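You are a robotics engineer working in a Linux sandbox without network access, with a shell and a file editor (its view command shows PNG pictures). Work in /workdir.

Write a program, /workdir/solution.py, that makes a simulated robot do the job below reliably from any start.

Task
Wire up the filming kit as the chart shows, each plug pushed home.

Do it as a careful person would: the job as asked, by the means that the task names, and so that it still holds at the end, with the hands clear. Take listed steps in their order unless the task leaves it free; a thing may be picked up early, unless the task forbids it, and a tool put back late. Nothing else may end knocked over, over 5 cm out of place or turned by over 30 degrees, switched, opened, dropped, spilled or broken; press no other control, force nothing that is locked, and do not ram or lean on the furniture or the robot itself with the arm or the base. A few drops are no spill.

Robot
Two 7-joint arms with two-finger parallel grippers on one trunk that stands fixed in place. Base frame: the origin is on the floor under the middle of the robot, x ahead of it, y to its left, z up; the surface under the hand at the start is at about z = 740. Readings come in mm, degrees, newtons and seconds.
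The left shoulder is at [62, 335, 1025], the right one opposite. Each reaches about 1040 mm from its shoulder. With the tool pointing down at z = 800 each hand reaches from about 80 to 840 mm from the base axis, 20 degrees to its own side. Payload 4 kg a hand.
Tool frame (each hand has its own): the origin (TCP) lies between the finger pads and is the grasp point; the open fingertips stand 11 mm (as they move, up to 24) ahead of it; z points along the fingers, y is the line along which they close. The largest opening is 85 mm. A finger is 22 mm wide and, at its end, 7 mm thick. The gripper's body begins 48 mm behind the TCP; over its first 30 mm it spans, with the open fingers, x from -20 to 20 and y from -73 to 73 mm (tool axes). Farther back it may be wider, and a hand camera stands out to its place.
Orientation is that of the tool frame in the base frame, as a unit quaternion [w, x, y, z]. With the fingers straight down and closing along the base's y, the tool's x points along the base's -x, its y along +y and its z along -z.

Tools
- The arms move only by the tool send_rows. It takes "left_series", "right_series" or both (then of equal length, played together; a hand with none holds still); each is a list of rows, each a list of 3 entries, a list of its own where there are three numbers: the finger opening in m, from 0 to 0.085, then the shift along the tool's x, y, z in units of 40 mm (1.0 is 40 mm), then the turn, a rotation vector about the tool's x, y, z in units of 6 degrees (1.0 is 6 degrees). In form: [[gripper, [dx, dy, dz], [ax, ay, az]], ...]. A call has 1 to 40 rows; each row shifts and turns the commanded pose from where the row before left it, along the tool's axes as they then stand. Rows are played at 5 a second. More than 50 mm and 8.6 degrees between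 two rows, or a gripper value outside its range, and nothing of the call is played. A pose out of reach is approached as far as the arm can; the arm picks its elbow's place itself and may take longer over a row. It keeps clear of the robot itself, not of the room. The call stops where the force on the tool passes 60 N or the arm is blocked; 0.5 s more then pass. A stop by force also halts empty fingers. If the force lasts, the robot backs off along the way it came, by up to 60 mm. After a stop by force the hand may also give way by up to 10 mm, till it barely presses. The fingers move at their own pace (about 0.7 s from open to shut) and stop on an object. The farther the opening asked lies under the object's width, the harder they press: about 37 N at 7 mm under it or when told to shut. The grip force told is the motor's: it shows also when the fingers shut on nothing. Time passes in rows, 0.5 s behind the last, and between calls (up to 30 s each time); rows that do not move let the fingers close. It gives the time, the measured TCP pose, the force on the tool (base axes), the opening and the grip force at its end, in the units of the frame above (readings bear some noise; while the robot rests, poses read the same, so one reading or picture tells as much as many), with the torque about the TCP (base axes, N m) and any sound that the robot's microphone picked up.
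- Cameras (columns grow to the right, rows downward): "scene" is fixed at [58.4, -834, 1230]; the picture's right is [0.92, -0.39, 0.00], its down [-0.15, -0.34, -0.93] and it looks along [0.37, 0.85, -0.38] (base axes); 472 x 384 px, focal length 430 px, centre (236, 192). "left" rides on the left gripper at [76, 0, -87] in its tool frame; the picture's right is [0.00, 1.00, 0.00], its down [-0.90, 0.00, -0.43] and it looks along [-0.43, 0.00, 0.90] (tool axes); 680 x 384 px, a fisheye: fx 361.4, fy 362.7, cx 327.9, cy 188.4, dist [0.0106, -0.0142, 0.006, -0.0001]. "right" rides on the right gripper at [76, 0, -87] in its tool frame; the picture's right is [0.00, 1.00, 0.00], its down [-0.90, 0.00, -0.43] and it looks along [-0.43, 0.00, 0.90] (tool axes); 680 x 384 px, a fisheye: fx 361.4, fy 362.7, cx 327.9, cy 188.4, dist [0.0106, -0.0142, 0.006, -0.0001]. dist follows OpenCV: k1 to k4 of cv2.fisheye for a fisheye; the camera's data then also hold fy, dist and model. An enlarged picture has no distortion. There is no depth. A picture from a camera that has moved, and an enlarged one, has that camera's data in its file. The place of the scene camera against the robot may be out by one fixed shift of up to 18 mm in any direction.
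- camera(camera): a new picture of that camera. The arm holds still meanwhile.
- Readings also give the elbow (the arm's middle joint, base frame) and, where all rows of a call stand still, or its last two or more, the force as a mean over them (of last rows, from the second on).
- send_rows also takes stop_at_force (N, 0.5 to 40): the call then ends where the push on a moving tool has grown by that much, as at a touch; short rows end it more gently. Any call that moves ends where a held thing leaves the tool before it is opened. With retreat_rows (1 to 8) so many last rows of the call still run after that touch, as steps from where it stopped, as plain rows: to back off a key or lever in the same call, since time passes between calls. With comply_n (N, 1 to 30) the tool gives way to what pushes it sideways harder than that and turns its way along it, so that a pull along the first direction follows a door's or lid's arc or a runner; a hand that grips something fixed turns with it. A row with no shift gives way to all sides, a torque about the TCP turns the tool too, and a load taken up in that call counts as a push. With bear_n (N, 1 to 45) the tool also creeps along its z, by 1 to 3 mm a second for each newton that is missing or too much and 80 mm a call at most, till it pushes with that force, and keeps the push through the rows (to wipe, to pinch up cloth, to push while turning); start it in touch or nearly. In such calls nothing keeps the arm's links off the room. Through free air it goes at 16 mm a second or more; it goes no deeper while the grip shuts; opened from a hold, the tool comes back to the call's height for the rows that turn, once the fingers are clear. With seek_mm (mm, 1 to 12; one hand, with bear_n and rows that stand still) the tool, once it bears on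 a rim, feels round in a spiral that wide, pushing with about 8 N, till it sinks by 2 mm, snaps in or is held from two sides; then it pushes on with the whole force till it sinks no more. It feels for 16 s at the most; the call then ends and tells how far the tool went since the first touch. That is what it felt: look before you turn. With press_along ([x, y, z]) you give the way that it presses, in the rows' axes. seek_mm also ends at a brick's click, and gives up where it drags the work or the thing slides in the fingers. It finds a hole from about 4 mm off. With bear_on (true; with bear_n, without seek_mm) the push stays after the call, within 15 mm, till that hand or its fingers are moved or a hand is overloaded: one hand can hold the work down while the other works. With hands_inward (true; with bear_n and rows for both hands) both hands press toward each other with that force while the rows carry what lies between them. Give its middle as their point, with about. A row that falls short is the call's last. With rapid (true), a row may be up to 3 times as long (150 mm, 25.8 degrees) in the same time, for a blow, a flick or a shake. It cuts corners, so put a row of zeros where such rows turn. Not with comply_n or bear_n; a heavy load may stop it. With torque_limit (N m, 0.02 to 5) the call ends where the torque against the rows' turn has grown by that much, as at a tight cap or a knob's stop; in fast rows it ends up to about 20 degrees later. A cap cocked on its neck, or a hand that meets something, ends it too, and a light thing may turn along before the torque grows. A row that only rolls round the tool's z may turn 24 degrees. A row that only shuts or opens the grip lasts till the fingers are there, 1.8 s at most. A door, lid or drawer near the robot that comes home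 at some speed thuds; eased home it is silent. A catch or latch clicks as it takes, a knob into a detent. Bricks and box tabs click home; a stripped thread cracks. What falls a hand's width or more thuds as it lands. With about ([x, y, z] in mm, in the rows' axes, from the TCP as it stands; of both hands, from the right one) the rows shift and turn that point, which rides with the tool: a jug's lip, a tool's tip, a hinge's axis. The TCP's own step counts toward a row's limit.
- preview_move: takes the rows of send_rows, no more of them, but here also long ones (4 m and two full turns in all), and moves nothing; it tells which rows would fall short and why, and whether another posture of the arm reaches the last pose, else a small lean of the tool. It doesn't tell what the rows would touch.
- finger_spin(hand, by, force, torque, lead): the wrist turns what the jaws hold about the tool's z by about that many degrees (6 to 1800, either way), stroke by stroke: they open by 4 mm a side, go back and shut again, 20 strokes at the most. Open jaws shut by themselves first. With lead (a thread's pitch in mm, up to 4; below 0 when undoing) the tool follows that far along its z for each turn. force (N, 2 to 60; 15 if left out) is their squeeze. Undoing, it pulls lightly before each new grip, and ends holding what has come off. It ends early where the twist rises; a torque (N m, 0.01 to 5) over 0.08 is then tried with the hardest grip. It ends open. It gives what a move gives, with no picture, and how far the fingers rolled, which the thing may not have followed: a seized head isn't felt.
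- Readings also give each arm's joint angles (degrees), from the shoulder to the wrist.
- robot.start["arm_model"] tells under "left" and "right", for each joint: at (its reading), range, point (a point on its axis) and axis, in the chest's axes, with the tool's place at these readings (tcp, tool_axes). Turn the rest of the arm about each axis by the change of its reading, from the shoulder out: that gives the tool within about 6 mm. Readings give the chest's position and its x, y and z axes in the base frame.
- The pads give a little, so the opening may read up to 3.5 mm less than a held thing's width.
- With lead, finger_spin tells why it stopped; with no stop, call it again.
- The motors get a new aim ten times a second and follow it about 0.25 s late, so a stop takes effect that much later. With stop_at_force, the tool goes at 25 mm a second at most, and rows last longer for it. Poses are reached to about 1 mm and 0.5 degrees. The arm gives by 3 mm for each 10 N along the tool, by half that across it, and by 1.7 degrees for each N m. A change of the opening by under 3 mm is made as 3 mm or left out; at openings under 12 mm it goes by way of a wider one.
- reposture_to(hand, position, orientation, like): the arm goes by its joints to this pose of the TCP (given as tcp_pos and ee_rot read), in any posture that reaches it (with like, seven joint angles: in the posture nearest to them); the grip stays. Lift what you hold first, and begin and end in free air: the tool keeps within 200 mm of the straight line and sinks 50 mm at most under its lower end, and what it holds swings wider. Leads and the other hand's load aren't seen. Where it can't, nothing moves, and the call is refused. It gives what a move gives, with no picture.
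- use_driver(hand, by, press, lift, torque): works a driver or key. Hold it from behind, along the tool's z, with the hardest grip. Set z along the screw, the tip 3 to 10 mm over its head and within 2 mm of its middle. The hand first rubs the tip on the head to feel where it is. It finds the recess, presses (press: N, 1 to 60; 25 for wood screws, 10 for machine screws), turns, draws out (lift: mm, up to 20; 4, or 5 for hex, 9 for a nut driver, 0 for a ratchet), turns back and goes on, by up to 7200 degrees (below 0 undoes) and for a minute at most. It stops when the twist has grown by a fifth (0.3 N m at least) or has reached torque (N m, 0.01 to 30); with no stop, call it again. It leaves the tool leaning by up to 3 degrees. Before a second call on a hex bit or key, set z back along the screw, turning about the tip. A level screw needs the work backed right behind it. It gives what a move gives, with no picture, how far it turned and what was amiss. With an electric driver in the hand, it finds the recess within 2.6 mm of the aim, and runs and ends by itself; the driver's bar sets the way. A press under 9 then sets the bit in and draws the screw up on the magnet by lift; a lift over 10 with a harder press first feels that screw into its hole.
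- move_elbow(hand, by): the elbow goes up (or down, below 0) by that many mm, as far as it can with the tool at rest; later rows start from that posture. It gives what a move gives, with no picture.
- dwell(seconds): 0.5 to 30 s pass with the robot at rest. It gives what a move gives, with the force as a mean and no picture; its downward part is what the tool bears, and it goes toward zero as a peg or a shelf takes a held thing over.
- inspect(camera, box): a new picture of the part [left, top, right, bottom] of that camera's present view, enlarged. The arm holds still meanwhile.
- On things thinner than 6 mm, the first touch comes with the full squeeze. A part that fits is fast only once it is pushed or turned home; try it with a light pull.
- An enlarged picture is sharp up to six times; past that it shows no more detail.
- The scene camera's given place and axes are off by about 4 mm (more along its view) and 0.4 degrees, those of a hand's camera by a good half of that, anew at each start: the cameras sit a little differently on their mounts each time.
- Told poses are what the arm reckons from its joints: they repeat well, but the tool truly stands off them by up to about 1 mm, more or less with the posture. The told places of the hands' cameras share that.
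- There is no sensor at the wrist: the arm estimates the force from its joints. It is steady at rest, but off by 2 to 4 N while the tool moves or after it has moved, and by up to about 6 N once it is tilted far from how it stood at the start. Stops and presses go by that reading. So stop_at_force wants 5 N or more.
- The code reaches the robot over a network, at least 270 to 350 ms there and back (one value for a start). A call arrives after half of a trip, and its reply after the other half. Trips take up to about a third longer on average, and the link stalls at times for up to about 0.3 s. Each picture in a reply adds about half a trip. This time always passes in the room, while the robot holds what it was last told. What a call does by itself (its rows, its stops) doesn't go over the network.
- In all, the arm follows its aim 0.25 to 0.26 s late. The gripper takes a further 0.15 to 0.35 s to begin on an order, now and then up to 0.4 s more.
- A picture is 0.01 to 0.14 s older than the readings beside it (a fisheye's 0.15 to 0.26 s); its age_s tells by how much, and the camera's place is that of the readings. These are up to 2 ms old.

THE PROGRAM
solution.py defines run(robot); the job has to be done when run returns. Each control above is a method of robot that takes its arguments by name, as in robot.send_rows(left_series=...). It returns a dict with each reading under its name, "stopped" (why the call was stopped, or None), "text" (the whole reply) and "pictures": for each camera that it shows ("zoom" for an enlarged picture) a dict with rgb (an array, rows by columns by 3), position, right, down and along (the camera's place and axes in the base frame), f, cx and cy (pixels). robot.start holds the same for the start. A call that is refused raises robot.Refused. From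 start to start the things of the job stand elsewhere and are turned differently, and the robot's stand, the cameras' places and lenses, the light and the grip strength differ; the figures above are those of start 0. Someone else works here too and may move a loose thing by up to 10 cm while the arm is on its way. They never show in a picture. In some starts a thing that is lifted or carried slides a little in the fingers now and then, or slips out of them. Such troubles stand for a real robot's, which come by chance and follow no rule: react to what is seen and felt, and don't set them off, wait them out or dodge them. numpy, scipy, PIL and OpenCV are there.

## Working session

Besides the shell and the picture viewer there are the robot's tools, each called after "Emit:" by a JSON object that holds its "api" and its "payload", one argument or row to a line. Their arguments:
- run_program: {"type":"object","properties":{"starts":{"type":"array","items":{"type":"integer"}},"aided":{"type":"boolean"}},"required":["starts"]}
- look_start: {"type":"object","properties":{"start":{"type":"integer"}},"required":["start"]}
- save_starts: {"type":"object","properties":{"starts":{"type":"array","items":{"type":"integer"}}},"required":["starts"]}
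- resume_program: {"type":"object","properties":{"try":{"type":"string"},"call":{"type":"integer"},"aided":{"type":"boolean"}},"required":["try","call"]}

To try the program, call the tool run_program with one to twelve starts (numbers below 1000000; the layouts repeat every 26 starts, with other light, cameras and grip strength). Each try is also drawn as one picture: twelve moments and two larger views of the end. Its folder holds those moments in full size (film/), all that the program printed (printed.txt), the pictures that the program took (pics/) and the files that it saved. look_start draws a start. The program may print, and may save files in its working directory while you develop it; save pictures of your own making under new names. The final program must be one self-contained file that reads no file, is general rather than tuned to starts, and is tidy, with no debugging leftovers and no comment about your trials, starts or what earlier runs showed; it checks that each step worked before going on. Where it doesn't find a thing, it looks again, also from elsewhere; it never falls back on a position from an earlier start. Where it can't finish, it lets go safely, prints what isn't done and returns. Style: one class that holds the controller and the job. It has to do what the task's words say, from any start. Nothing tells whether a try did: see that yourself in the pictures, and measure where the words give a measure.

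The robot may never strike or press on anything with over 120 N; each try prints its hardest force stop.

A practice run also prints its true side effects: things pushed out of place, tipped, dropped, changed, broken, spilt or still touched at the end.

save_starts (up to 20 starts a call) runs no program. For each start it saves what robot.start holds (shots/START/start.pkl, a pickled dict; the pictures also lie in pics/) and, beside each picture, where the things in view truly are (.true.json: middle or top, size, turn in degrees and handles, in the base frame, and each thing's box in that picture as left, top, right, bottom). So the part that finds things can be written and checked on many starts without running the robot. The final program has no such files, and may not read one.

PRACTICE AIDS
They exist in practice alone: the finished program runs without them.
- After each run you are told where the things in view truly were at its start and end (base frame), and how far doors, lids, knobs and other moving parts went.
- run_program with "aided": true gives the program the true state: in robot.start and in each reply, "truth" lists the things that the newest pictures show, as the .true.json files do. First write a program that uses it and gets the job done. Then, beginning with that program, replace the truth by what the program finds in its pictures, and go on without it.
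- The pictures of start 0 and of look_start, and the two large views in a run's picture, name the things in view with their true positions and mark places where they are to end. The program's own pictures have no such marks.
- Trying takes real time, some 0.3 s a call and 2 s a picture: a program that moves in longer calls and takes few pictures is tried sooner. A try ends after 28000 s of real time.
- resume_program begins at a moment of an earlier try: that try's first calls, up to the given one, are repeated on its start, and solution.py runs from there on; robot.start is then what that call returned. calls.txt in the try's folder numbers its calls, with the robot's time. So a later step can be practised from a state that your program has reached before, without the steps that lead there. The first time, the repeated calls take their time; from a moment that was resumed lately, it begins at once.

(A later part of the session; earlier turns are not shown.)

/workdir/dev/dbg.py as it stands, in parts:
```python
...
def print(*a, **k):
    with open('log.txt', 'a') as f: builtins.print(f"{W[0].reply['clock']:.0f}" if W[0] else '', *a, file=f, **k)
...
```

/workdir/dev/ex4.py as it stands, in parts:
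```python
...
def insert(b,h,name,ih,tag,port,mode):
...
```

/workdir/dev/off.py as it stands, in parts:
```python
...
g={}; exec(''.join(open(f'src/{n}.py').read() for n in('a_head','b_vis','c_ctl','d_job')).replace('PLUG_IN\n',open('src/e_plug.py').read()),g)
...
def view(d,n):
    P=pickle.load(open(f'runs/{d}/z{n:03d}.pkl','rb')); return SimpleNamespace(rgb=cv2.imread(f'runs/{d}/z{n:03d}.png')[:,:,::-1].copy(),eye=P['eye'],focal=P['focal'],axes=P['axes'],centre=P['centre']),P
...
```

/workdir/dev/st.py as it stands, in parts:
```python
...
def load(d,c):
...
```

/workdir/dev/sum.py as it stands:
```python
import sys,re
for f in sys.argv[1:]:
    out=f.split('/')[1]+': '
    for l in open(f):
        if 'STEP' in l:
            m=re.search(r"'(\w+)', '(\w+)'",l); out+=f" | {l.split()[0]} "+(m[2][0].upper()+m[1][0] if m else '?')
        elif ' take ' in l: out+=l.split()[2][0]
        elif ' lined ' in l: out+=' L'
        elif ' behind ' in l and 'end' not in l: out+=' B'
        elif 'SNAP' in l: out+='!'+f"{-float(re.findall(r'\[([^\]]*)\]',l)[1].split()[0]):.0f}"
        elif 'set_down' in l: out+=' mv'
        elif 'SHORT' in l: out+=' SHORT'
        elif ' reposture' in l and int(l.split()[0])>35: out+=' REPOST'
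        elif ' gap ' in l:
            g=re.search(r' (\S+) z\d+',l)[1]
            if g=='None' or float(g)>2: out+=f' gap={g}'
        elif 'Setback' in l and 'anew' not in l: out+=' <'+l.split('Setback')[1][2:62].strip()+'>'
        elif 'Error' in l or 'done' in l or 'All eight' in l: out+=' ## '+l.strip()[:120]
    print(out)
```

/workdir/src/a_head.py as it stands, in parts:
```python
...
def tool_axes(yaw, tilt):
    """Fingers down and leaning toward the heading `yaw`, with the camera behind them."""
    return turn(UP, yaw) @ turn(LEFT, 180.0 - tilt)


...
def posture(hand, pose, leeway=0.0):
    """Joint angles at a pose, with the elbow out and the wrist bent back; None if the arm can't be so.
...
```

```bash
cd /workdir; python3 dev/sum.py runs/029_*/log.txt | sed 's/the carry ended early (stopped in row/carry stop/g; s/the force on the tool/F/g'
```

```text
029_start28:  | 41 Rtr mv | 121 Rtl <nothing stayed in the fingers.> | 175 Ytr <nothing stayed in the fingers.> | 228 Rtr L!16 | 344 Rtl L!14 | 437 Ytr L!13 | 541 Ytr L!11 | 628 Btl L!15 | 730 Btl L!13 | 814 Wtl L!10 | 894 Wd | 952 Wtl mv | 1012 Wtl L!9 gap=None <no white plug shows in MONITOR POWER.> | 1164 Wtl L!16 gap=2.12 ## 1327 All eight plugs are home.
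029_start29:  | 37 Btr mv | 140 Rtr L!21 | 256 Rd | 325 Rtl L!13 | 422 Ytl SHORT <nothing stayed in the fingers.> | 478 Yd SHORT <nothing stayed in the fingers.> | 518 Btr L!9 | 616 Ytr SHORT <nothing stayed in the fingers.> | 674 Ytl L!18 | 777 Yd SHORT SHORT <the cable caught on something.> SHORT | 843 Ytl mv | 902 Ytr mv SHORT <carry stop 6 (right hand): the fo> SHORT | 971 Btr mv | 1042 Ytr mv SHORT <carry stop 6 (right hand): the fo> | 1111 Btr mv | 1183 Ytr mv SHORT <carry stop 6 (right hand): the fo> | 1257 Ytr mv | 1332 Ytr mv SHORT REPOST | 1412 Bd | 1472 Wtl L!13 | 1560 Ytl mv | 1621 Ytr SHORT <carry stop 9 (right hand): the fo> | 1691 Wd | 1751 Btr mv | 1810 Btl mv | 1902 Ytl mv SHORT <carry stop 8 (left hand): the for> SHORT | 1968 Wd SHORT | 2034 Wd | 2106 Ytr mv SHORT <carry stop 8 (right hand): the fo> SHORT | 2194 Btr L!11 | 2289 Ytr <nothing stayed in the fingers.> | 2340 Ytr mv | 2404 Ytr <the fingers missed the plug.> | 2466 Ytr mv SHORT <carry stop 12 (right hand): the f> | 2537 Wtr L!9 | 2621 Yd | 2675 Ytr mv SHORT <carry stop 12 (right hand): the f> SHORT | 2744 Yd | 2800 Ytl mv SHORT <carry stop 15 (left hand): the fo> SHORT | 2868 Ytl mv SHORT <carry stop 5 (left hand): the for> SHORT ## 2925 Not done: no plug is home in RECEIVER OUT.
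029_start30:  | 37 Btl mv | 99 Rtl L!14 | 211 Rd | 262 Rd <the cable is not where it was seen.> | 278 Ytr L B gap=None <no yellow plug shows in RECEIVER OUT.> | 406 Ytr L!10 | 482 Rd <the cable is not where it was seen.> | 497 Ytr L!17 | 584 Rd <the cable is not where it was seen.> | 600 Btl L B!15 | 724 Rd <the cable is not where it was seen.> | 749 Btl L L L L L L <the plug did not find the opening of MONITOR VIDEO.> | 938 Wd | 994 Btr L B gap=None <no blue plug shows in MONITOR VIDEO.> | 1110 Btr L!21 | 1192 Rd <the cable is not where it was seen.> | 1209 Wtl L!10 | 1296 Rd <the cable is not where it was seen.> | 1310 Wd | 1368 Wd | 1426 Wtr L!11 | 1508 Rd <the cable is not where it was seen.> | 1523 Rd <the cable is not where it was seen.> | 1537 Rd <the cable is not where it was seen.> | 1561 Rd <the cable is not where it was seen.> | 1576 Rd <the cable is not where it was seen.> | 1591 Rd <the cable is not where it was seen.> | 1615 Rd <the cable is not where it was seen.> | 1638 Rd <the cable is not where it was seen.> | 1653 Rd <the cable is not where it was seen.> | 1678 Rd <the cable is not where it was seen.> | 1692 Rd <the cable is not where it was seen.> | 1716 Rd <the cable is not where it was seen.> | 1731 Rd <the cable is not where it was seen.> | 1746 Rd <the cable is not where it was seen.> | 1761 Rd <the cable is not where it was seen.> | 1775 Rd <the cable is not where it was seen.> | 1799 Rd <the cable is not where it was seen.> | 1815 Rd SHORT SHORT <the cable caught on something.> SHORT | 1868 Rd <the cable is not where it was seen.> ## 1883 Not done: no plug is home in BATTERY LIGHT.
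029_start31:  | 39 Rtl L B gap=5.83 B gap=9.79 <the red plug does not go home in LIGHT POWER.> REPOST | 250 Rtl L!15 | 331 Rtl L!20 | 421 Ytr L!15 | 510 Yd | 560 Yd SHORT SHORT <the cable caught on something.> | 637 Ytr L!14 | 720 Btl L!12 | 806 Btl L!10 | 890 Wtl L!13 | 970 Wtl L!9 ## 1125 All eight plugs are home.
029_start32:  | 38 Rtr L!11 | 143 Rtr mv | 235 Rtl L!10 | 344 Ytr L!12 | 442 Ytr L!13 | 527 Btl L!14 | 612 Btl L!18 | 710 Wtl L!15 | 789 Wd <the white cable can't be taken either.> | 794 Wd <the white cable can't be taken either.> | 801 Wd <the white cable can't be taken either.> | 807 Wd <the white cable can't be taken either.> | 814 Wtl <the plug can't be taken as it lies.> | 835 Wd <the white cable can't be taken either.> | 841 Wd <the white cable can't be taken either.> | 848 Wd <the white cable can't be taken either.> | 854 Wd <the white cable can't be taken either.> | 861 Wd <the white cable can't be taken either.> | 867 Wd <the white cable can't be taken either.> | 873 Wd <the white cable can't be taken either.> | 880 Wd <the white cable can't be taken either.> | 886 Wtr <the plug can't be taken as it lies.> | 908 Wd <the white cable can't be taken either.> | 913 Wd <the white cable can't be taken either.> | 920 Wtl <the plug can't be taken as it lies.> | 942 Wd <the white cable can't be taken either.> | 948 Wtr <the plug can't be taken as it lies.> | 969 Wd <the white cable can't be taken either.> | 975 Wd <the white cable can't be taken either.> | 982 Wd <the white cable can't be taken either.> | 989 Wtl <the plug can't be taken as it lies.> | 1009 Wd <the white cable can't be taken either.> | 1015 Wd <the white cable can't be taken either.> | 1022 Wd <the white cable can't be taken either.> | 1029 Wd <the white cable can't be taken either.> | 1035 Wd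 <the white cable can't be taken either.> | 1041 Wd <the white cable can't be taken either.> | 1047 Wtr <the plug can't be taken as it lies.> | 1069 Wtl <the plug can't be taken as it lies.> | 1090 Wd <the white cable can't be taken either.> ## 1098 Not done: no plug is home in BATTERY SCREEN.
029_start33:  | 39 Btl mv | 95 Rtr L!15 | 190 Rd | 262 Rtl L!11 | 366 Ytr <nothing stayed in the fingers.> | 408 Ytr L!17 | 495 Yd | 559 Ytr mv | 616 Ytr mv | 688 Ytr L!9 | 782 Btl L!19 | 871 Btl L!10 | 959 Wtl L!10 REPOST | 1055 Wtl mv | 1106 Wtl L!14 ## 1264 All eight plugs are home.
029_start34:  | 33 Bd | 83 Rtl L!11 | 187 Btl mv | 241 Rtl L!7 | 327 Ytr mv | 384 Ytr L!10 | 468 Ytr L L L B gap=None <no yellow plug shows in RECEIVER OUT.> | 617 Ytr L!12 | 698 Btr L!12 | 805 Bd | 859 Btr mv | 932 Btr L!20 | 1023 Wtr L!9 | 1105 Wtl L!10 ## 1246 All eight plugs are home.
029_start35:  | 36 Rtl L!8 | 147 Rtl mv | 216 Btl mv | 272 Rtl L!11 | 362 Ytr mv | 423 Ytr L!10 | 516 Ytr mv | 575 Ytr L!12 | 667 Btl L!14 | 752 Btl L!20 | 850 Wtl L!10 | 937 Wtl L L!18 gap=2.06 ## 1109 All eight plugs are home.
029_start36:  | 40 Btl mv | 110 Rtr L!10 | 228 Rd | 302 Rtl mv | 386 Rtl L!9 | 499 Yd | 552 Ytr L!18 | 647 Ytr L!21 | 739 Btl L!15 | 825 Btl L!16 | 923 Wtl L!13 | 1007 Wtl SHORT <nothing stayed in the fingers.> | 1052 Wtl L!13 ## 1222 All eight plugs are home.
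029_start37:  | 41 Btl mv | 104 Rtl L!13 | 221 Rd | 282 Rd | 344 Rtl L!13 | 424 Ytr L!16 | 516 Yd | 570 Yd | 621 Ytr L!10 | 704 Btl L!13 | 788 Btl L L L L B!20 | 974 Wtl L!12 | 1055 Wtl L!15 ## 1202 All eight plugs are home.
029_start38:  | 41 Btl mv | 101 Rtr mv | 159 Rtl L!9 | 270 Rtl L!14 | 366 Ytr mv | 423 Ytr L!18 | 521 Ytr SHORT <nothing stayed in the fingers.> | 569 Yd | 626 Ytr L!13 | 727 Btl L!15 | 821 Btl L!10 | 907 Wtr L!16 | 1001 Wtr <the fingers met something.> | 1032 Wtl mv | 1101 Wtl L!14 ## 1279 All eight plugs are home.
029_start39:  | 40 Btl mv | 102 Rtr L!18 | 214 Rd | 285 Rtl mv | 369 Rtl L!18 | 480 Ytl mv | 552 Ytl SHORT <nothing stayed in the fingers.> | 616 Bd | 675 Btl L!16 | 762 Ytl mv REPOST | 848 Ytl L B!19 | 978 Yd <nothing stayed in the fingers.> | 1026 Yd SHORT SHORT <the cable caught on something.> SHORT SHORT SHORT | 1088 Btl L!9 | 1172 Yd SHORT SHORT <the cable caught on something.> SHORT SHORT REPOST | 1240 Yd SHORT SHORT <the cable caught on something.> | 1296 Ytr SHORT <carry stop 6 (right hand): the fo> SHORT | 1367 Ytr mv | 1441 Ytr SHORT <carry stop 13 (right hand): the f> SHORT | 1520 Yd | 1575 Ytr SHORT <carry stop 9 (right hand): the fo> SHORT | 1644 Ytr mv SHORT <carry stop 4 (right hand): the fo> SHORT | 1712 Wtl L!13 | 1796 Ytl SHORT <nothing stayed in the fingers.> | 1843 Ytl mv SHORT <carry stop 7 (left hand): the for> SHORT | 1899 Ytr SHORT <carry stop 7 (right hand): the fo> SHORT | 1959 Wtl L!13 | 2044 Ytr SHORT <carry stop 6 (right hand): the fo> | 2093 Yd <the yellow cable can't be taken either.> | 2100 Yd <the yellow cable can't be taken either.> | 2108 Yd <the yellow cable can't be taken either.> | 2114 Yd <the yellow cable can't be taken either.> | 2121 Yd <the yellow cable can't be taken either.> | 2128 Yd <the yellow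 cable can't be taken either.> | 2135 Yd <the yellow cable can't be taken either.> | 2142 Yd <the yellow cable can't be taken either.> | 2149 Yd <the yellow cable can't be taken either.> | 2156 Yd <the yellow cable can't be taken either.> | 2164 Yd <the yellow cable can't be taken either.> | 2170 Yd <the yellow cable can't be taken either.> ## 2178 Not done: no plug is home in RECEIVER OUT.
```

```bash
cd /workdir; python3 dev/plans.py 029_start29:0:910
```

```text
12
```

View /workdir/v/a.png

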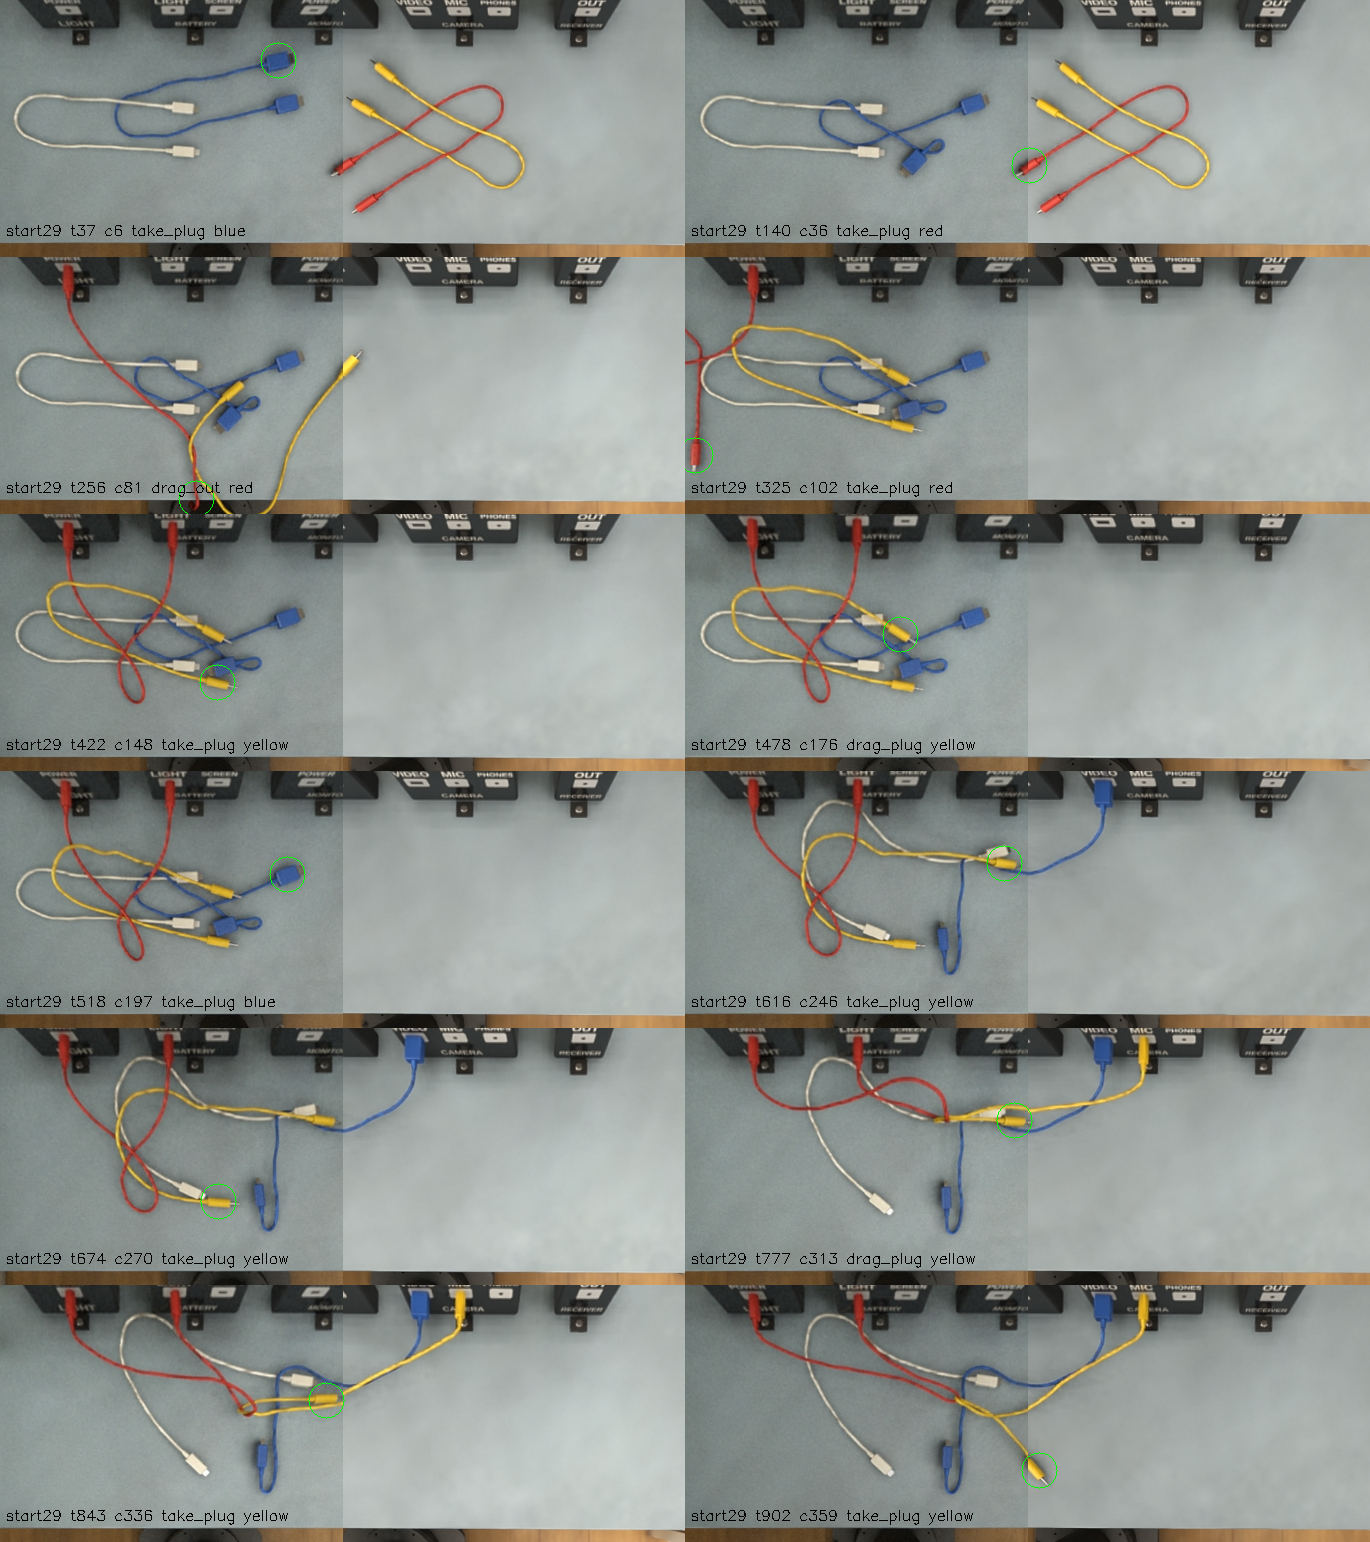

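```bash
cd /workdir; python3 dev/plans.py 029_start39:0:1030
```

```text
14
```

View /workdir/v/a.png

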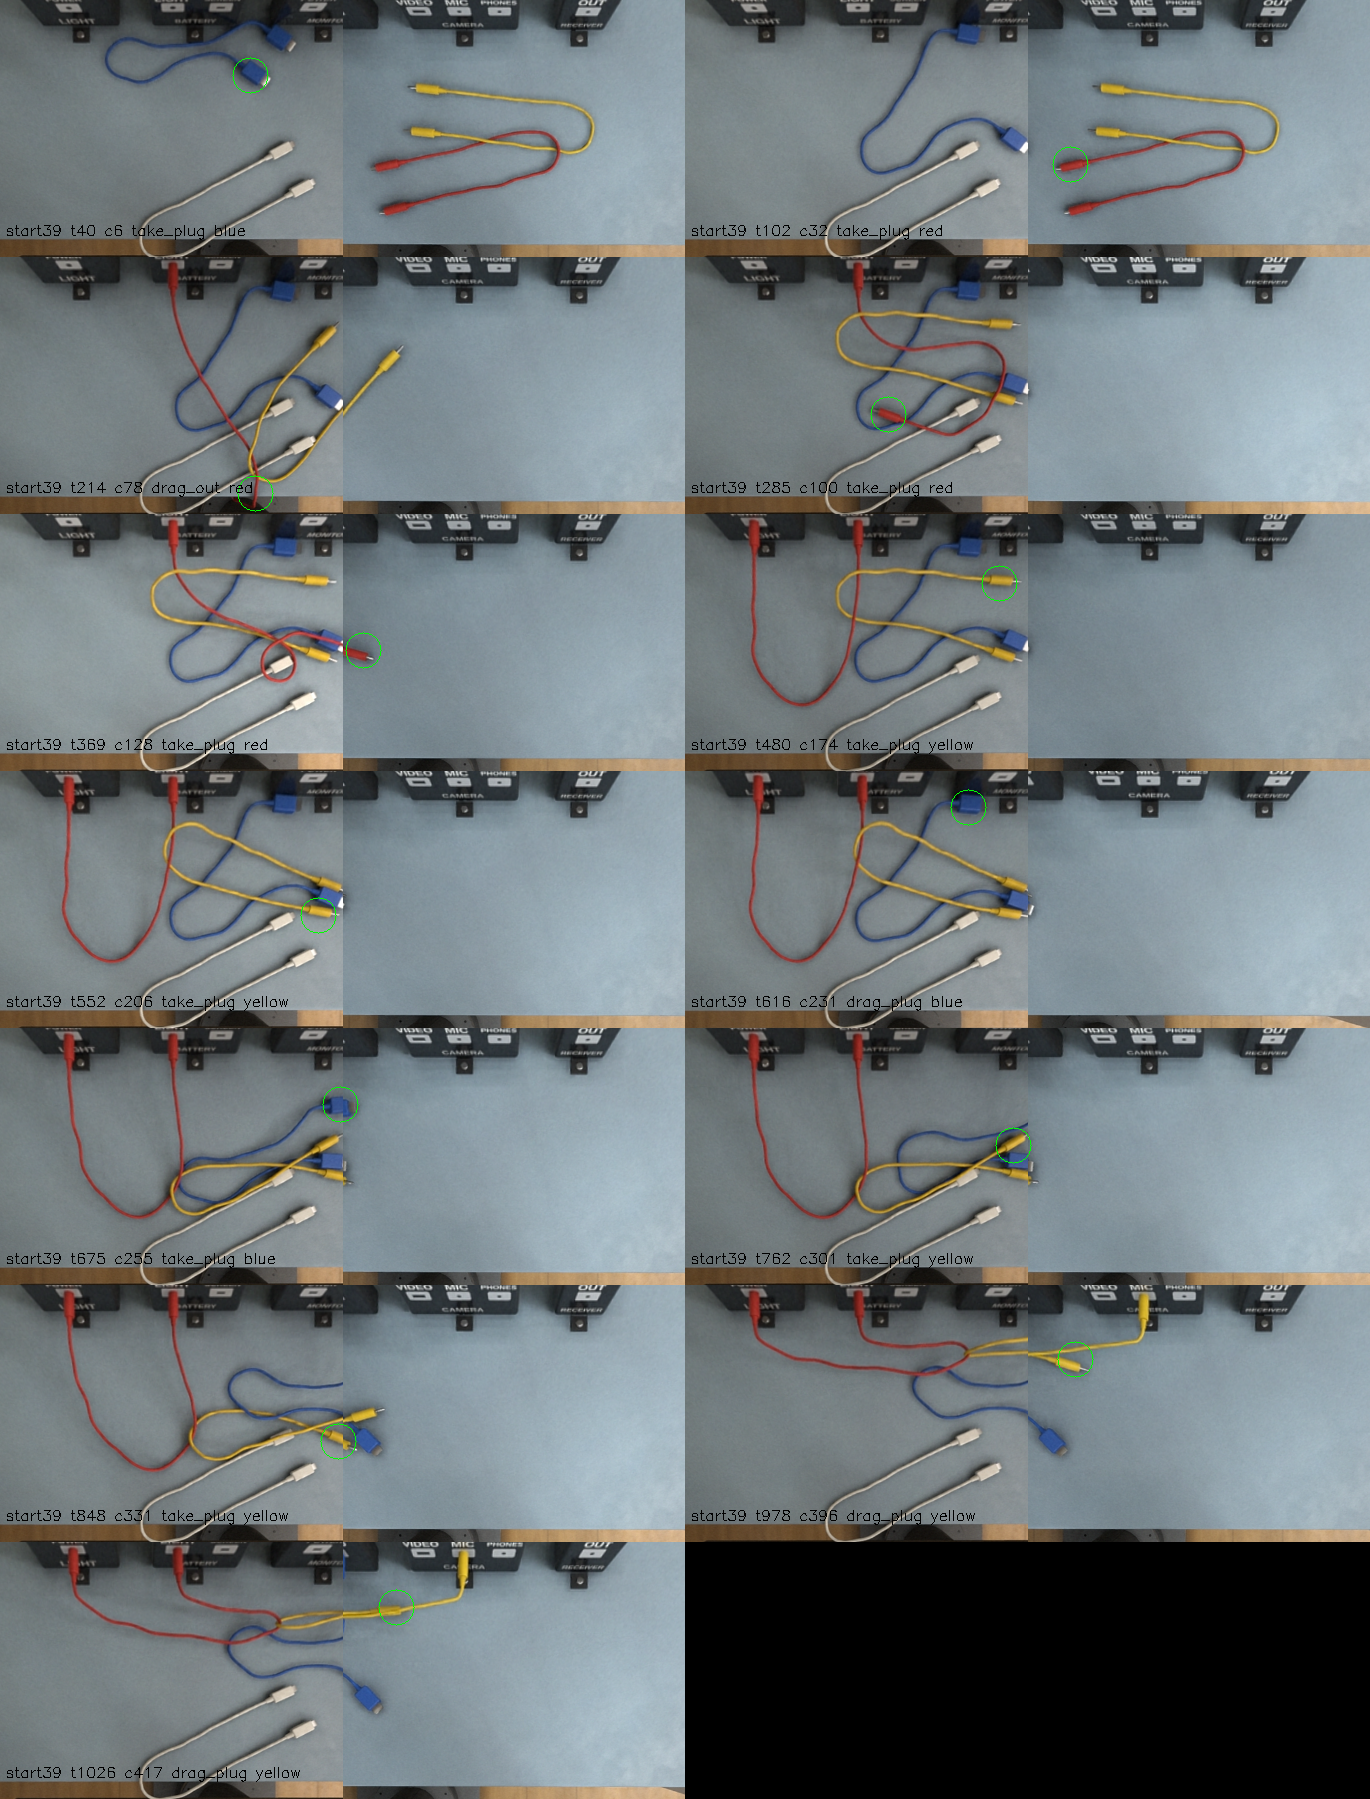

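```bash
cd /workdir; cat > dev/firsts.py <<'E'
import sys,glob,re,pickle; sys.path.insert(0,'dev')
from off import g,view,np,cv2
best={}
for f in sorted(glob.glob('runs/0*/log.txt')):
    d=f.split('/')[1]; L=open(f).read()
    m=re.search(r'STEP z(\d+)',L); s=re.search(r'survey \S+ (\S+) (\S+)',L)
    if m and s and 'resumed' not in L and glob.glob(f'runs/{d}/z{int(m[1]):03d}.pkl'): best[int(d.split('start')[1])%26]=(d,int(m[1]),float(s[1]),float(s[2]))
if __name__=='__main__':
    print(best); ims=[]; side=sys.argv[1]
    for k,(d,n,face,mid) in sorted(best.items()):
        for j in (n-1,n):
            v,P=view(d,j)
            if P['hand']==side:
                s=-1 if side=='right' else 1
                ys=np.arange(mid+60,mid-460,-1.5) if s<0 else np.arange(mid+460,mid-60,-1.5)
                xs,ys=np.meshgrid(np.arange(face+30,face-330,-1.5),ys,indexing='ij')
                im=cv2.remap(v.rgb,np.float32(g['project'](v,np.dstack([xs,ys,np.full_like(xs,745)]))),None,cv2.INTER_CUBIC)[:240,:346,::-1].copy()
                cv2.putText(im,f'L{k} {d}',(5,230),0,0.5,(0,0,0),1); ims.append(im)
    while len(ims)%4: ims.append(ims[0]*0)
    cv2.imwrite('v/a.png',np.vstack([np.hstack(ims[i:i+4]) for i in range(0,len(ims),4)]))
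E
python3 dev/firsts.py right
```

```text
{15: ('011_start15', 4, 550.7303736631309, 75.77351523534938), 3: ('029_start29', 4, 500.32872501843343, -124.28667003766643), 2: ('029_start28', 4, 596.7231196527126, -20.589655472557315), 25: ('010_start25', 4, 649.0705822862053, -120.97750489027084), 4: ('029_start30', 4, 502.4962694194865, -73.61416799771585), 7: ('029_start33', 4, 501.82964042345384, -22.57694951905608), 11: ('029_start37', 4, 599.4295259155772, -22.521957251348038), 17: ('014_start17', 4, 545.9215973281308, 75.69809378186203), 0: ('015_start0', 4, 498.28359630510704, -121.4203615405481), 10: ('029_start36', 4, 501.3911163067455, 27.867812065544754), 13: ('029_start39', 4, 498.88779766668017, -22.66554960229112), 5: ('029_start31', 4, 545.0643639256602, 29.40297991371944), 8: ('029_start34', 4, 499.7000785382659, -121.95973733324182), 14: ('017_start14', 4, 500.99283691966855, 30.02540427980394), 16: ('015_start16', 4, 498.942324539199, -19.51326948406452), 18: ('017_start18', 4, 496.17368023864833, -69.80733426173043), 20: ('017_start20', 4, 550.131093286751, 27.26366254953369), 1: ('017_start1', 4, 651.215813768822, 26.607659159626287), 21: ('017_start21', 4, 551.8844762352132, 28.78695590210542), 22: ('017_start22', 4, 549.2369781939403, -19.399812702501706), 23: ('017_start23', 4, 546.9845446726918, 30.256215975590848), 24: ('017_start24', 4, 549.6410569049265, 28.03883386640066), 6: ('029_start32', 4, 500.2055505554698, -23.017319869183307), 9: ('029_start35', 4, 600.7917027328564, 30.7586325626214), 12: ('029_start38', 4, 499.6031850544889, 76.70767788833594)}
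```

View /workdir/v/a.png

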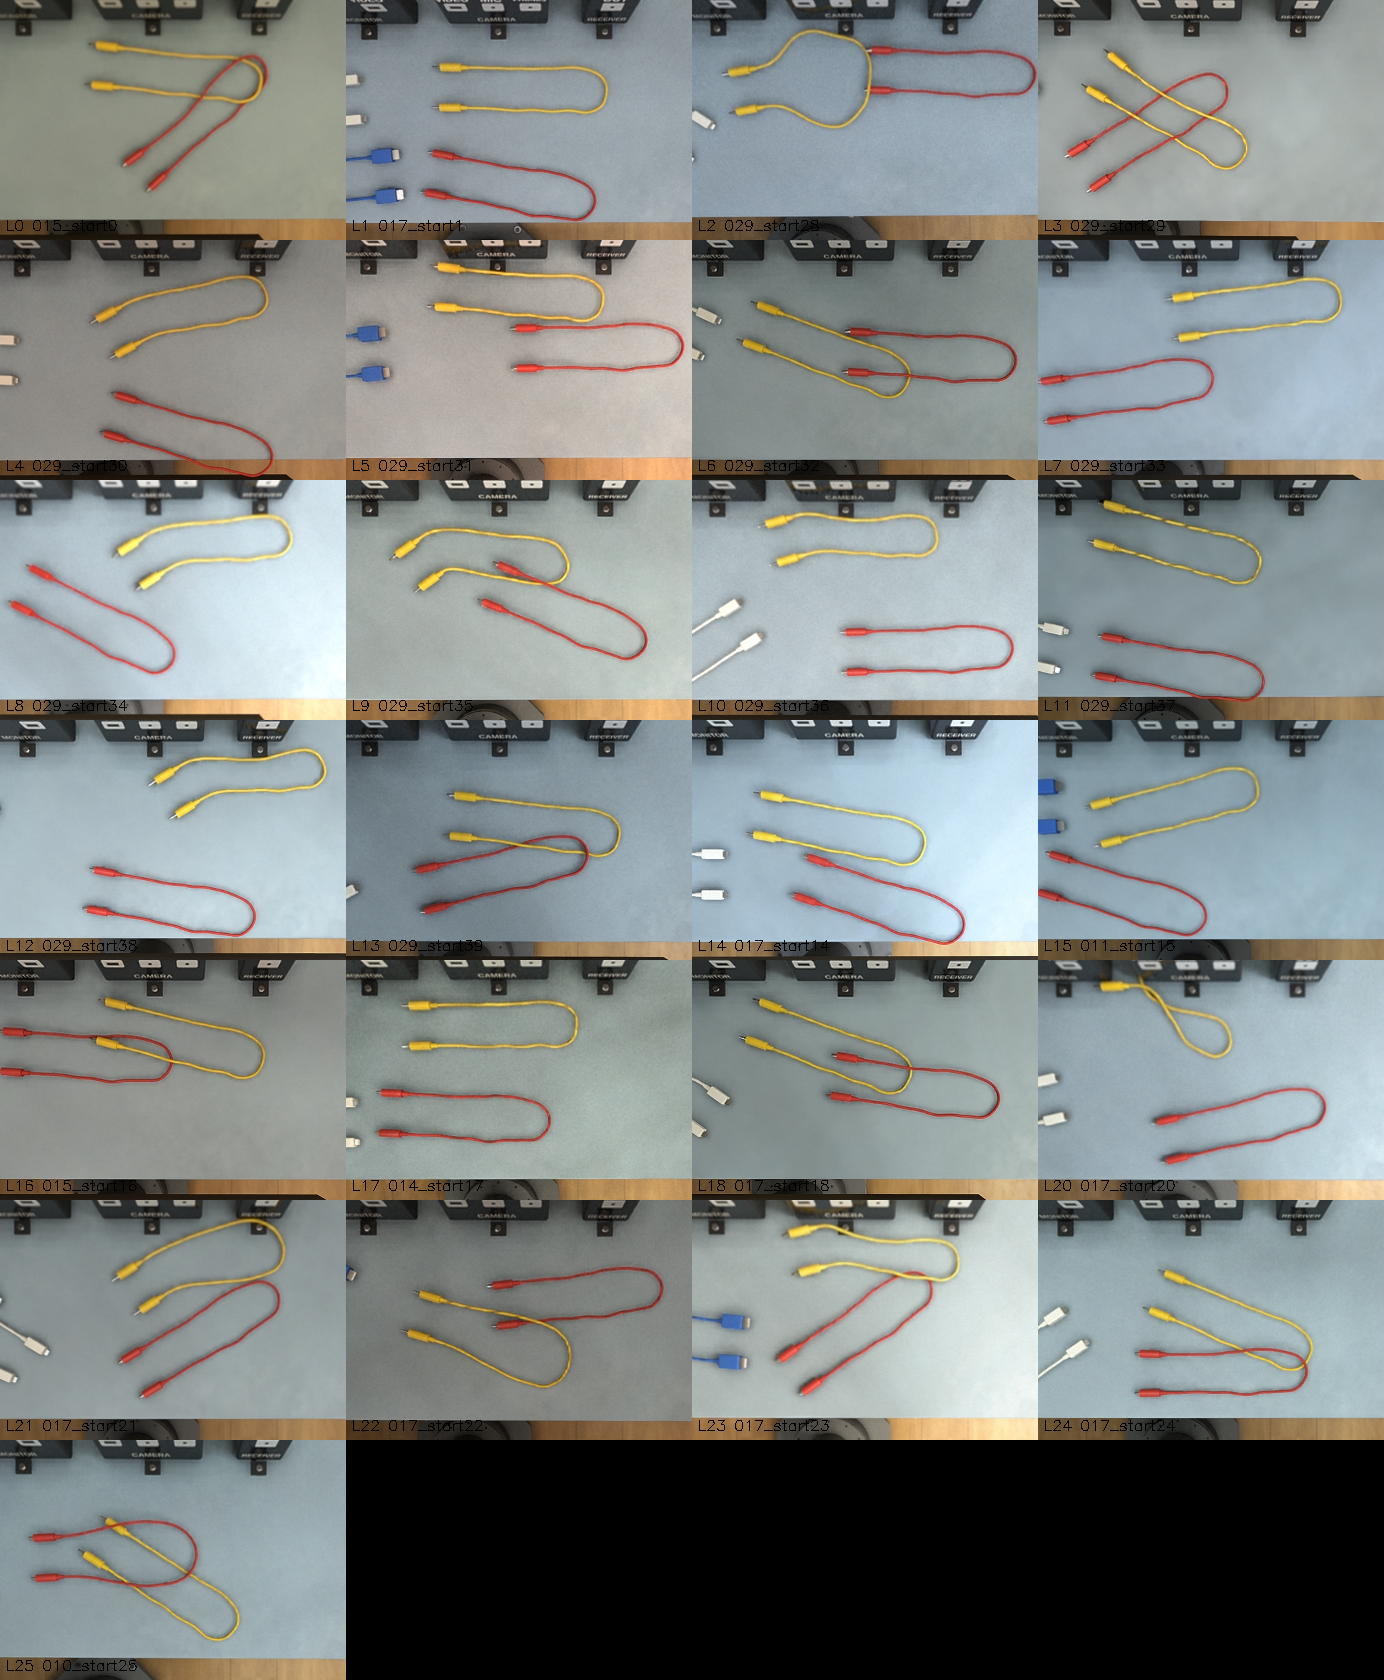

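```bash
cd /workdir; python3 dev/plans.py 029_start32:600:800 029_start30:90:490 029_start30:1290:1510; grep -v "push" runs/029_start30/log.txt | awk '$1>=211 && $1<=278' | cut -c1-200
```

```text
16
211 STEP z15 c76 (28, 'drag_out', 'red', array([207.8, 259.8, 742. ]), None) edge 203.0
211   strand 60 [207.8 259.8] [354.5 290.5] [497. 307.]
211   way left [320.5 282.3 742. ] 115 hangs [array([407.5, 294.6, 911.5]), array([367.5, 335. , 789.8])]
219   way left [321.9 275.4 742. ] 115 hangs [array([407.5, 294.6, 910.9]), array([367.5, 333.9, 789.8])]
235   down w 2.4 yaw 11 tilt 0 open 18 cost 0 sq False [-0.4  0.2  0.7]  [ -34.   55.  -69.  138. -103.  -51. -104.] 52
262 STEP z18 c97 (58, 'drag_out', 'red', array([205.5, 306.7, 742. ]), None) edge 203.5
262   strand 60 [205.5 306.7] [353.5 327.5] [496. 312.]
262   way left [319.5 319.2 742. ] 115 hangs [array([407.5, 294.6, 914.3]), array([367.5, 339.6, 789.8])]
270 Setback: the cable is not where it was seen.
272 Setback: it has to be tried anew.
278 STEP z21 c104 (74, 'take_plug', 'yellow', array([ 421., -172.,  746.]), 'right') edge 203.5
278   take right head 120 score 0.98 RECEIVER OUT
```

View /workdir/v/a.png

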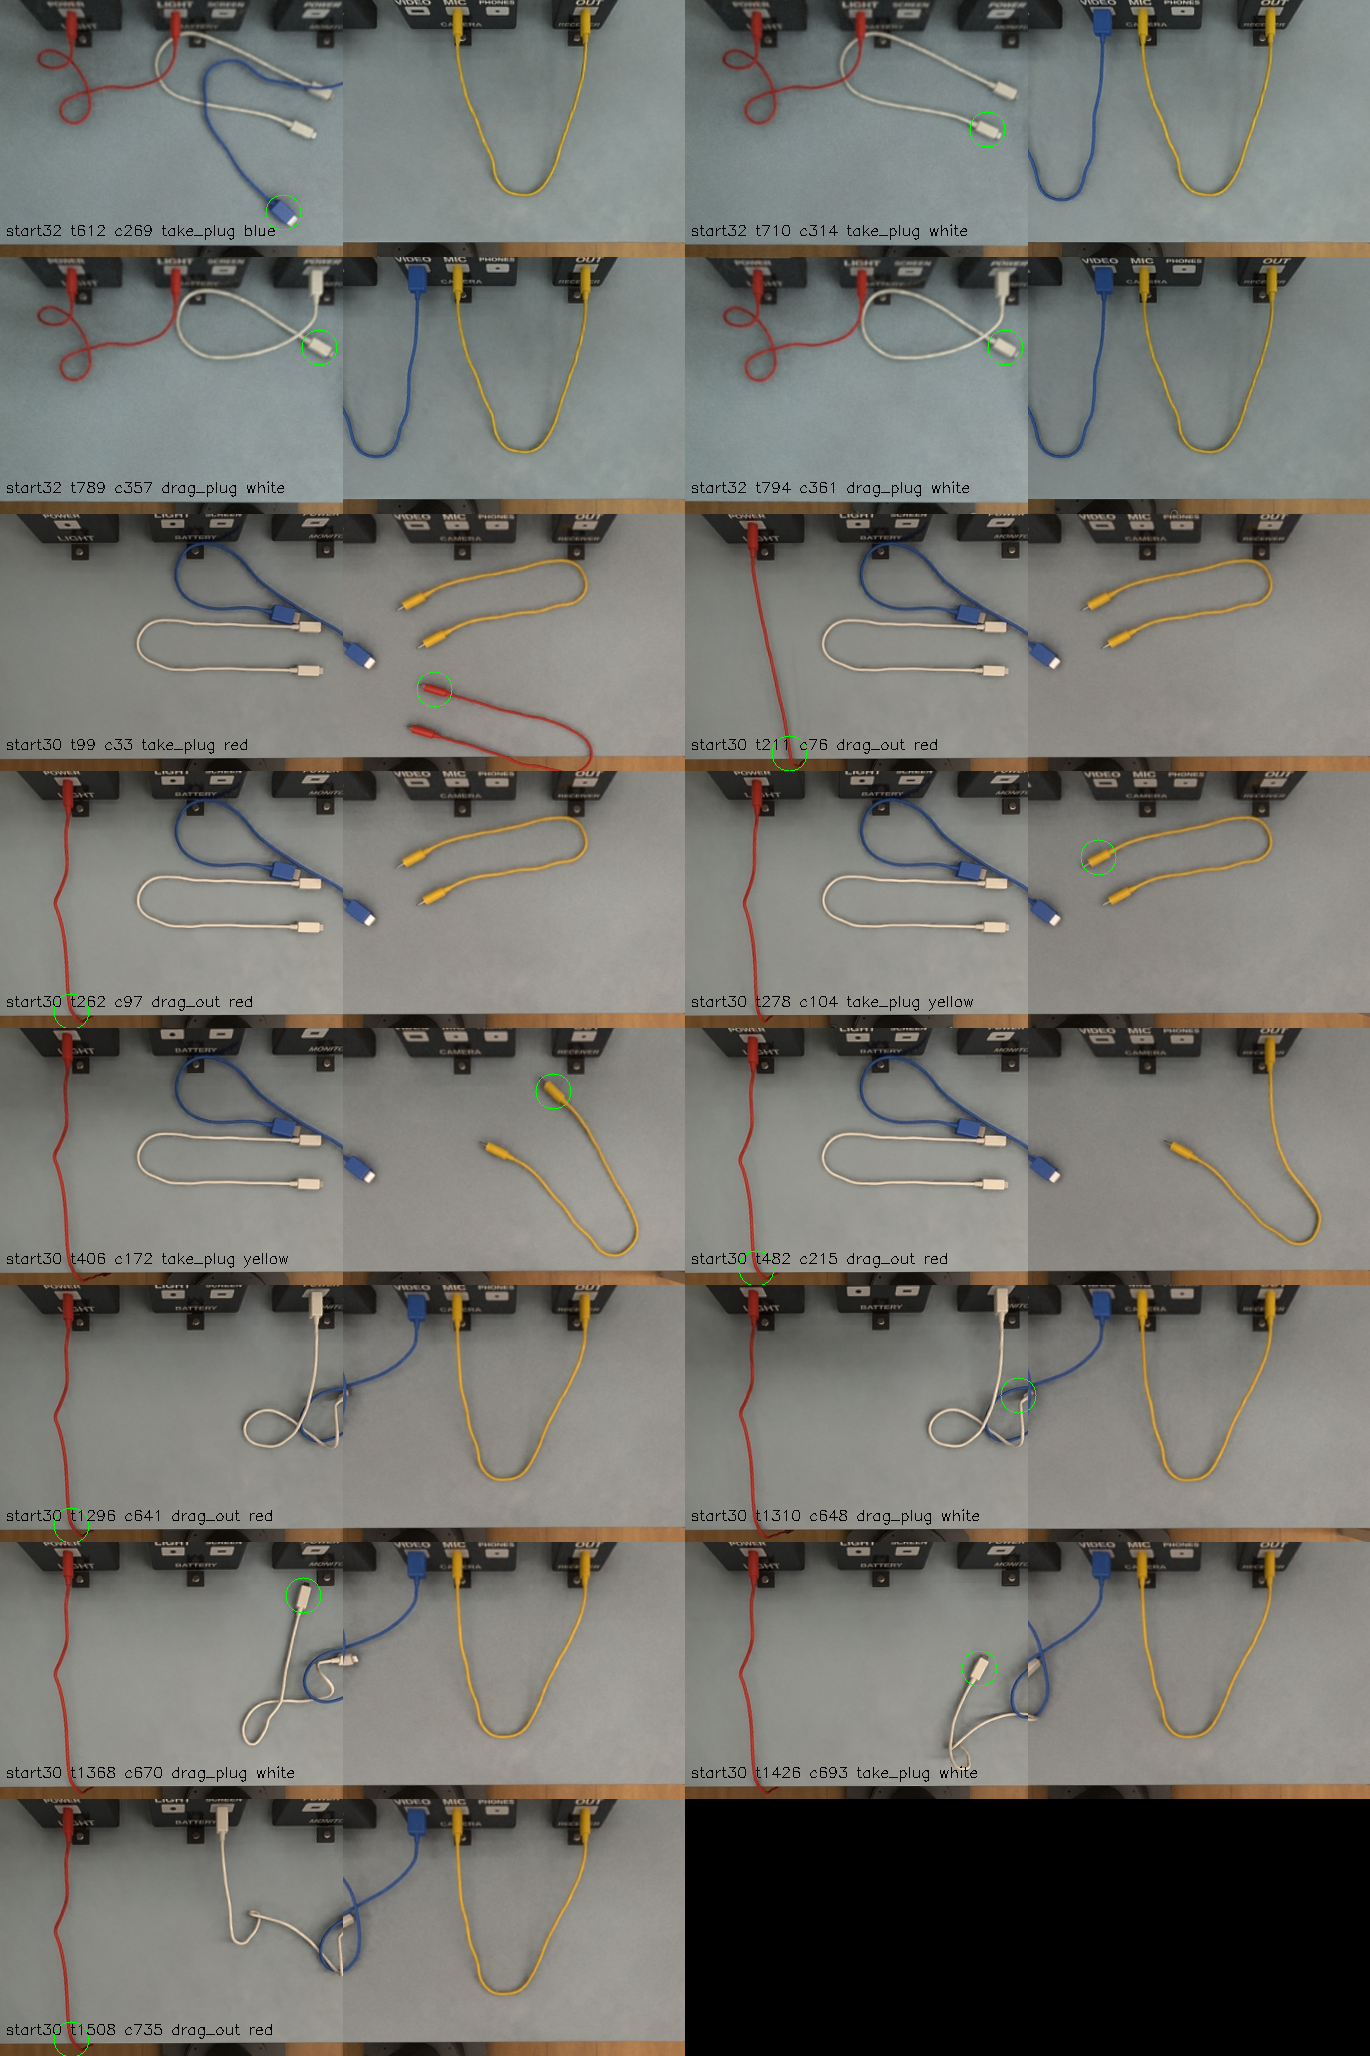

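```bash
cd /workdir; cat > /tmp/x.py <<'E'
import sys; sys.path.insert(0,'dev')
from off import g,np
globals().update({k:v for k,v in g.items() if not k.startswith('__')})
for z in (1330,1200,1080):
  for x in (350,500):
    print('z',z,'x',x)
    for tilt in (20,35,50,65,80):
        row=''
        for y in range(-300,701,100):
            ok=[yaw for yaw in (-60,-30,0,30) if posture('left',(np.array([x,y,z],float),tool_axes(yaw,tilt))) is not None]
            row+=f"{y:5d}:"+''.join('#' if a in ok else '.' for a in (-60,-30,0,30))
        print('  ',tilt,row)
E
python3 /tmp/x.py; python3 -c "
import pickle; d=pickle.load(open('/workdir/runs/029_start28/state_6.pkl','rb')); m=d['start']['arm_model']['left']; print(m['range'])"
```

```text
z 1330 x 350
   20  -300:.... -200:.... -100:....    0:#...  100:##..  200:.#..  300:....  400:..#.  500:...#  600:...#  700:....
   35  -300:.... -200:#... -100:##..    0:##..  100:.#..  200:.#..  300:#.#.  400:#..#  500:...#  600:...#  700:...#
   50  -300:#... -200:##.. -100:##..    0:##..  100:.#..  200:##..  300:###.  400:##..  500:.###  600:.###  700:..#.
   65  -300:##.. -200:##.. -100:##..    0:##..  100:##..  200:#...  300:##..  400:###.  500:####  600:.##.  700:.##.
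   80  -300:##.. -200:##.. -100:##..    0:##..  100:##..  200:##..  300:##..  400:###.  500:####  600:.###  700:.###
z 1330 x 500
   20  -300:.... -200:.... -100:....    0:....  100:....  200:.#..  300:.##.  400:..#.  500:....  600:....  700:....
   35  -300:.... -200:.... -100:....    0:###.  100:.##.  200:.##.  300:..##  400:..##  500:..##  600:...#  700:...#
   50  -300:.... -200:##.. -100:###.    0:.##.  100:.##.  200:.##.  300:#.##  400:#.##  500:.#.#  600:.#.#  700:...#
   65  -300:##.. -200:###. -100:###.    0:.##.  100:###.  200:###.  300:####  400:####  500:##.#  600:.###  700:.###
   80  -300:##.. -200:###. -100:.##.    0:###.  100:###.  200:#.#.  300:###.  400:####  500:####  600:####  700:.###
z 1200 x 350
   20  -300:.... -200:##.. -100:###.    0:###.  100:###.  200:.###  300:.###  400:..##  500:..##  600:...#  700:...#
   35  -300:##.. -200:###. -100:###.    0:###.  100:###.  200:.##.  300:..##  400:..##  500:...#  600:...#  700:...#
   50  -300:##.. -200:###. -100:###.    0:###.  100:.##.  200:###.  300:###.  400:##.#  500:####  600:####  700:.###
   65  -300:###. -200:###. -100:##..    0:##..  100:##..  200:#...  300:##..  400:###.  500:####  600:####  700:.##.
   80  -300:###. -200:##.. -100:##..    0:##..  100:#...  200:#...  300:#...  400:##..  500:###.  600:###.  700:.###
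z 1200 x 500
   20  -300:.... -200:.... -100:##..    0:###.  100:####  200:####  300:.###  400:.###  500:.###  600:..##  700:..##
   35  -300:.... -200:##.. -100:###.    0:###.  100:.###  200:.###  300:.###  400:..##  500:..##  600:..##  700:...#
   50  -300:##.. -200:###. -100:###.    0:###.  100:.###  200:.###  300:#.##  400:#.##  500:####  600:##.#  700:.#.#
   65  -300:##.. -200:###. -100:###.    0:.##.  100:###.  200:###.  300:####  400:####  500:##.#  600:####  700:.###
   80  -300:###. -200:###. -100:###.    0:.##.  100:###.  200:###.  300:###.  400:####  500:##.#  600:####  700:.###
z 1080 x 350
   20  -300:##.. -200:###. -100:####    0:####  100:####  200:####  300:.###  400:..##  500:..##  600:..##  700:..##
   35  -300:##.. -200:###. -100:####    0:####  100:####  200:.###  300:..##  400:..##  500:...#  600:...#  700:...#
   50  -300:###. -200:###. -100:###.    0:###.  100:.##.  200:####  300:##.#  400:##.#  500:####  600:.###  700:.###
   65  -300:###. -200:###. -100:###.    0:.##.  100:..#.  200:....  300:#...  400:##..  500:##..  600:###.  700:###.
   80  -300:###. -200:##.. -100:.#..    0:....  100:....  200:....  300:#...  400:#...  500:##..  600:###.  700:.##.
z 1080 x 500
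   20  -300:.... -200:##.. -100:####    0:####  100:####  200:####  300:####  400:.###  500:.###  600:.###  700:####
   35  -300:##.. -200:###. -100:####    0:####  100:####  200:.###  300:.###  400:..##  500:..##  600:..##  700:..##
   50  -300:##.. -200:###. -100:####    0:####  100:.###  200:####  300:#.##  400:#.##  500:####  600:.#.#  700:.#.#
   65  -300:###. -200:###. -100:###.    0:.##.  100:####  200:####  300:##.#  400:##.#  500:####  600:####  700:####
   80  -300:###. -200:###. -100:###.    0:.##.  100:..#.  200:#...  300:#...  400:##..  500:##..  600:##..  700:####
[[-175.0, 175.0], [-126.0, 126.0], [-175.0, 175.0], [2.0, 145.0], [-175.0, 175.0], [-117.0, 117.0], [-175.0, 175.0]]
```

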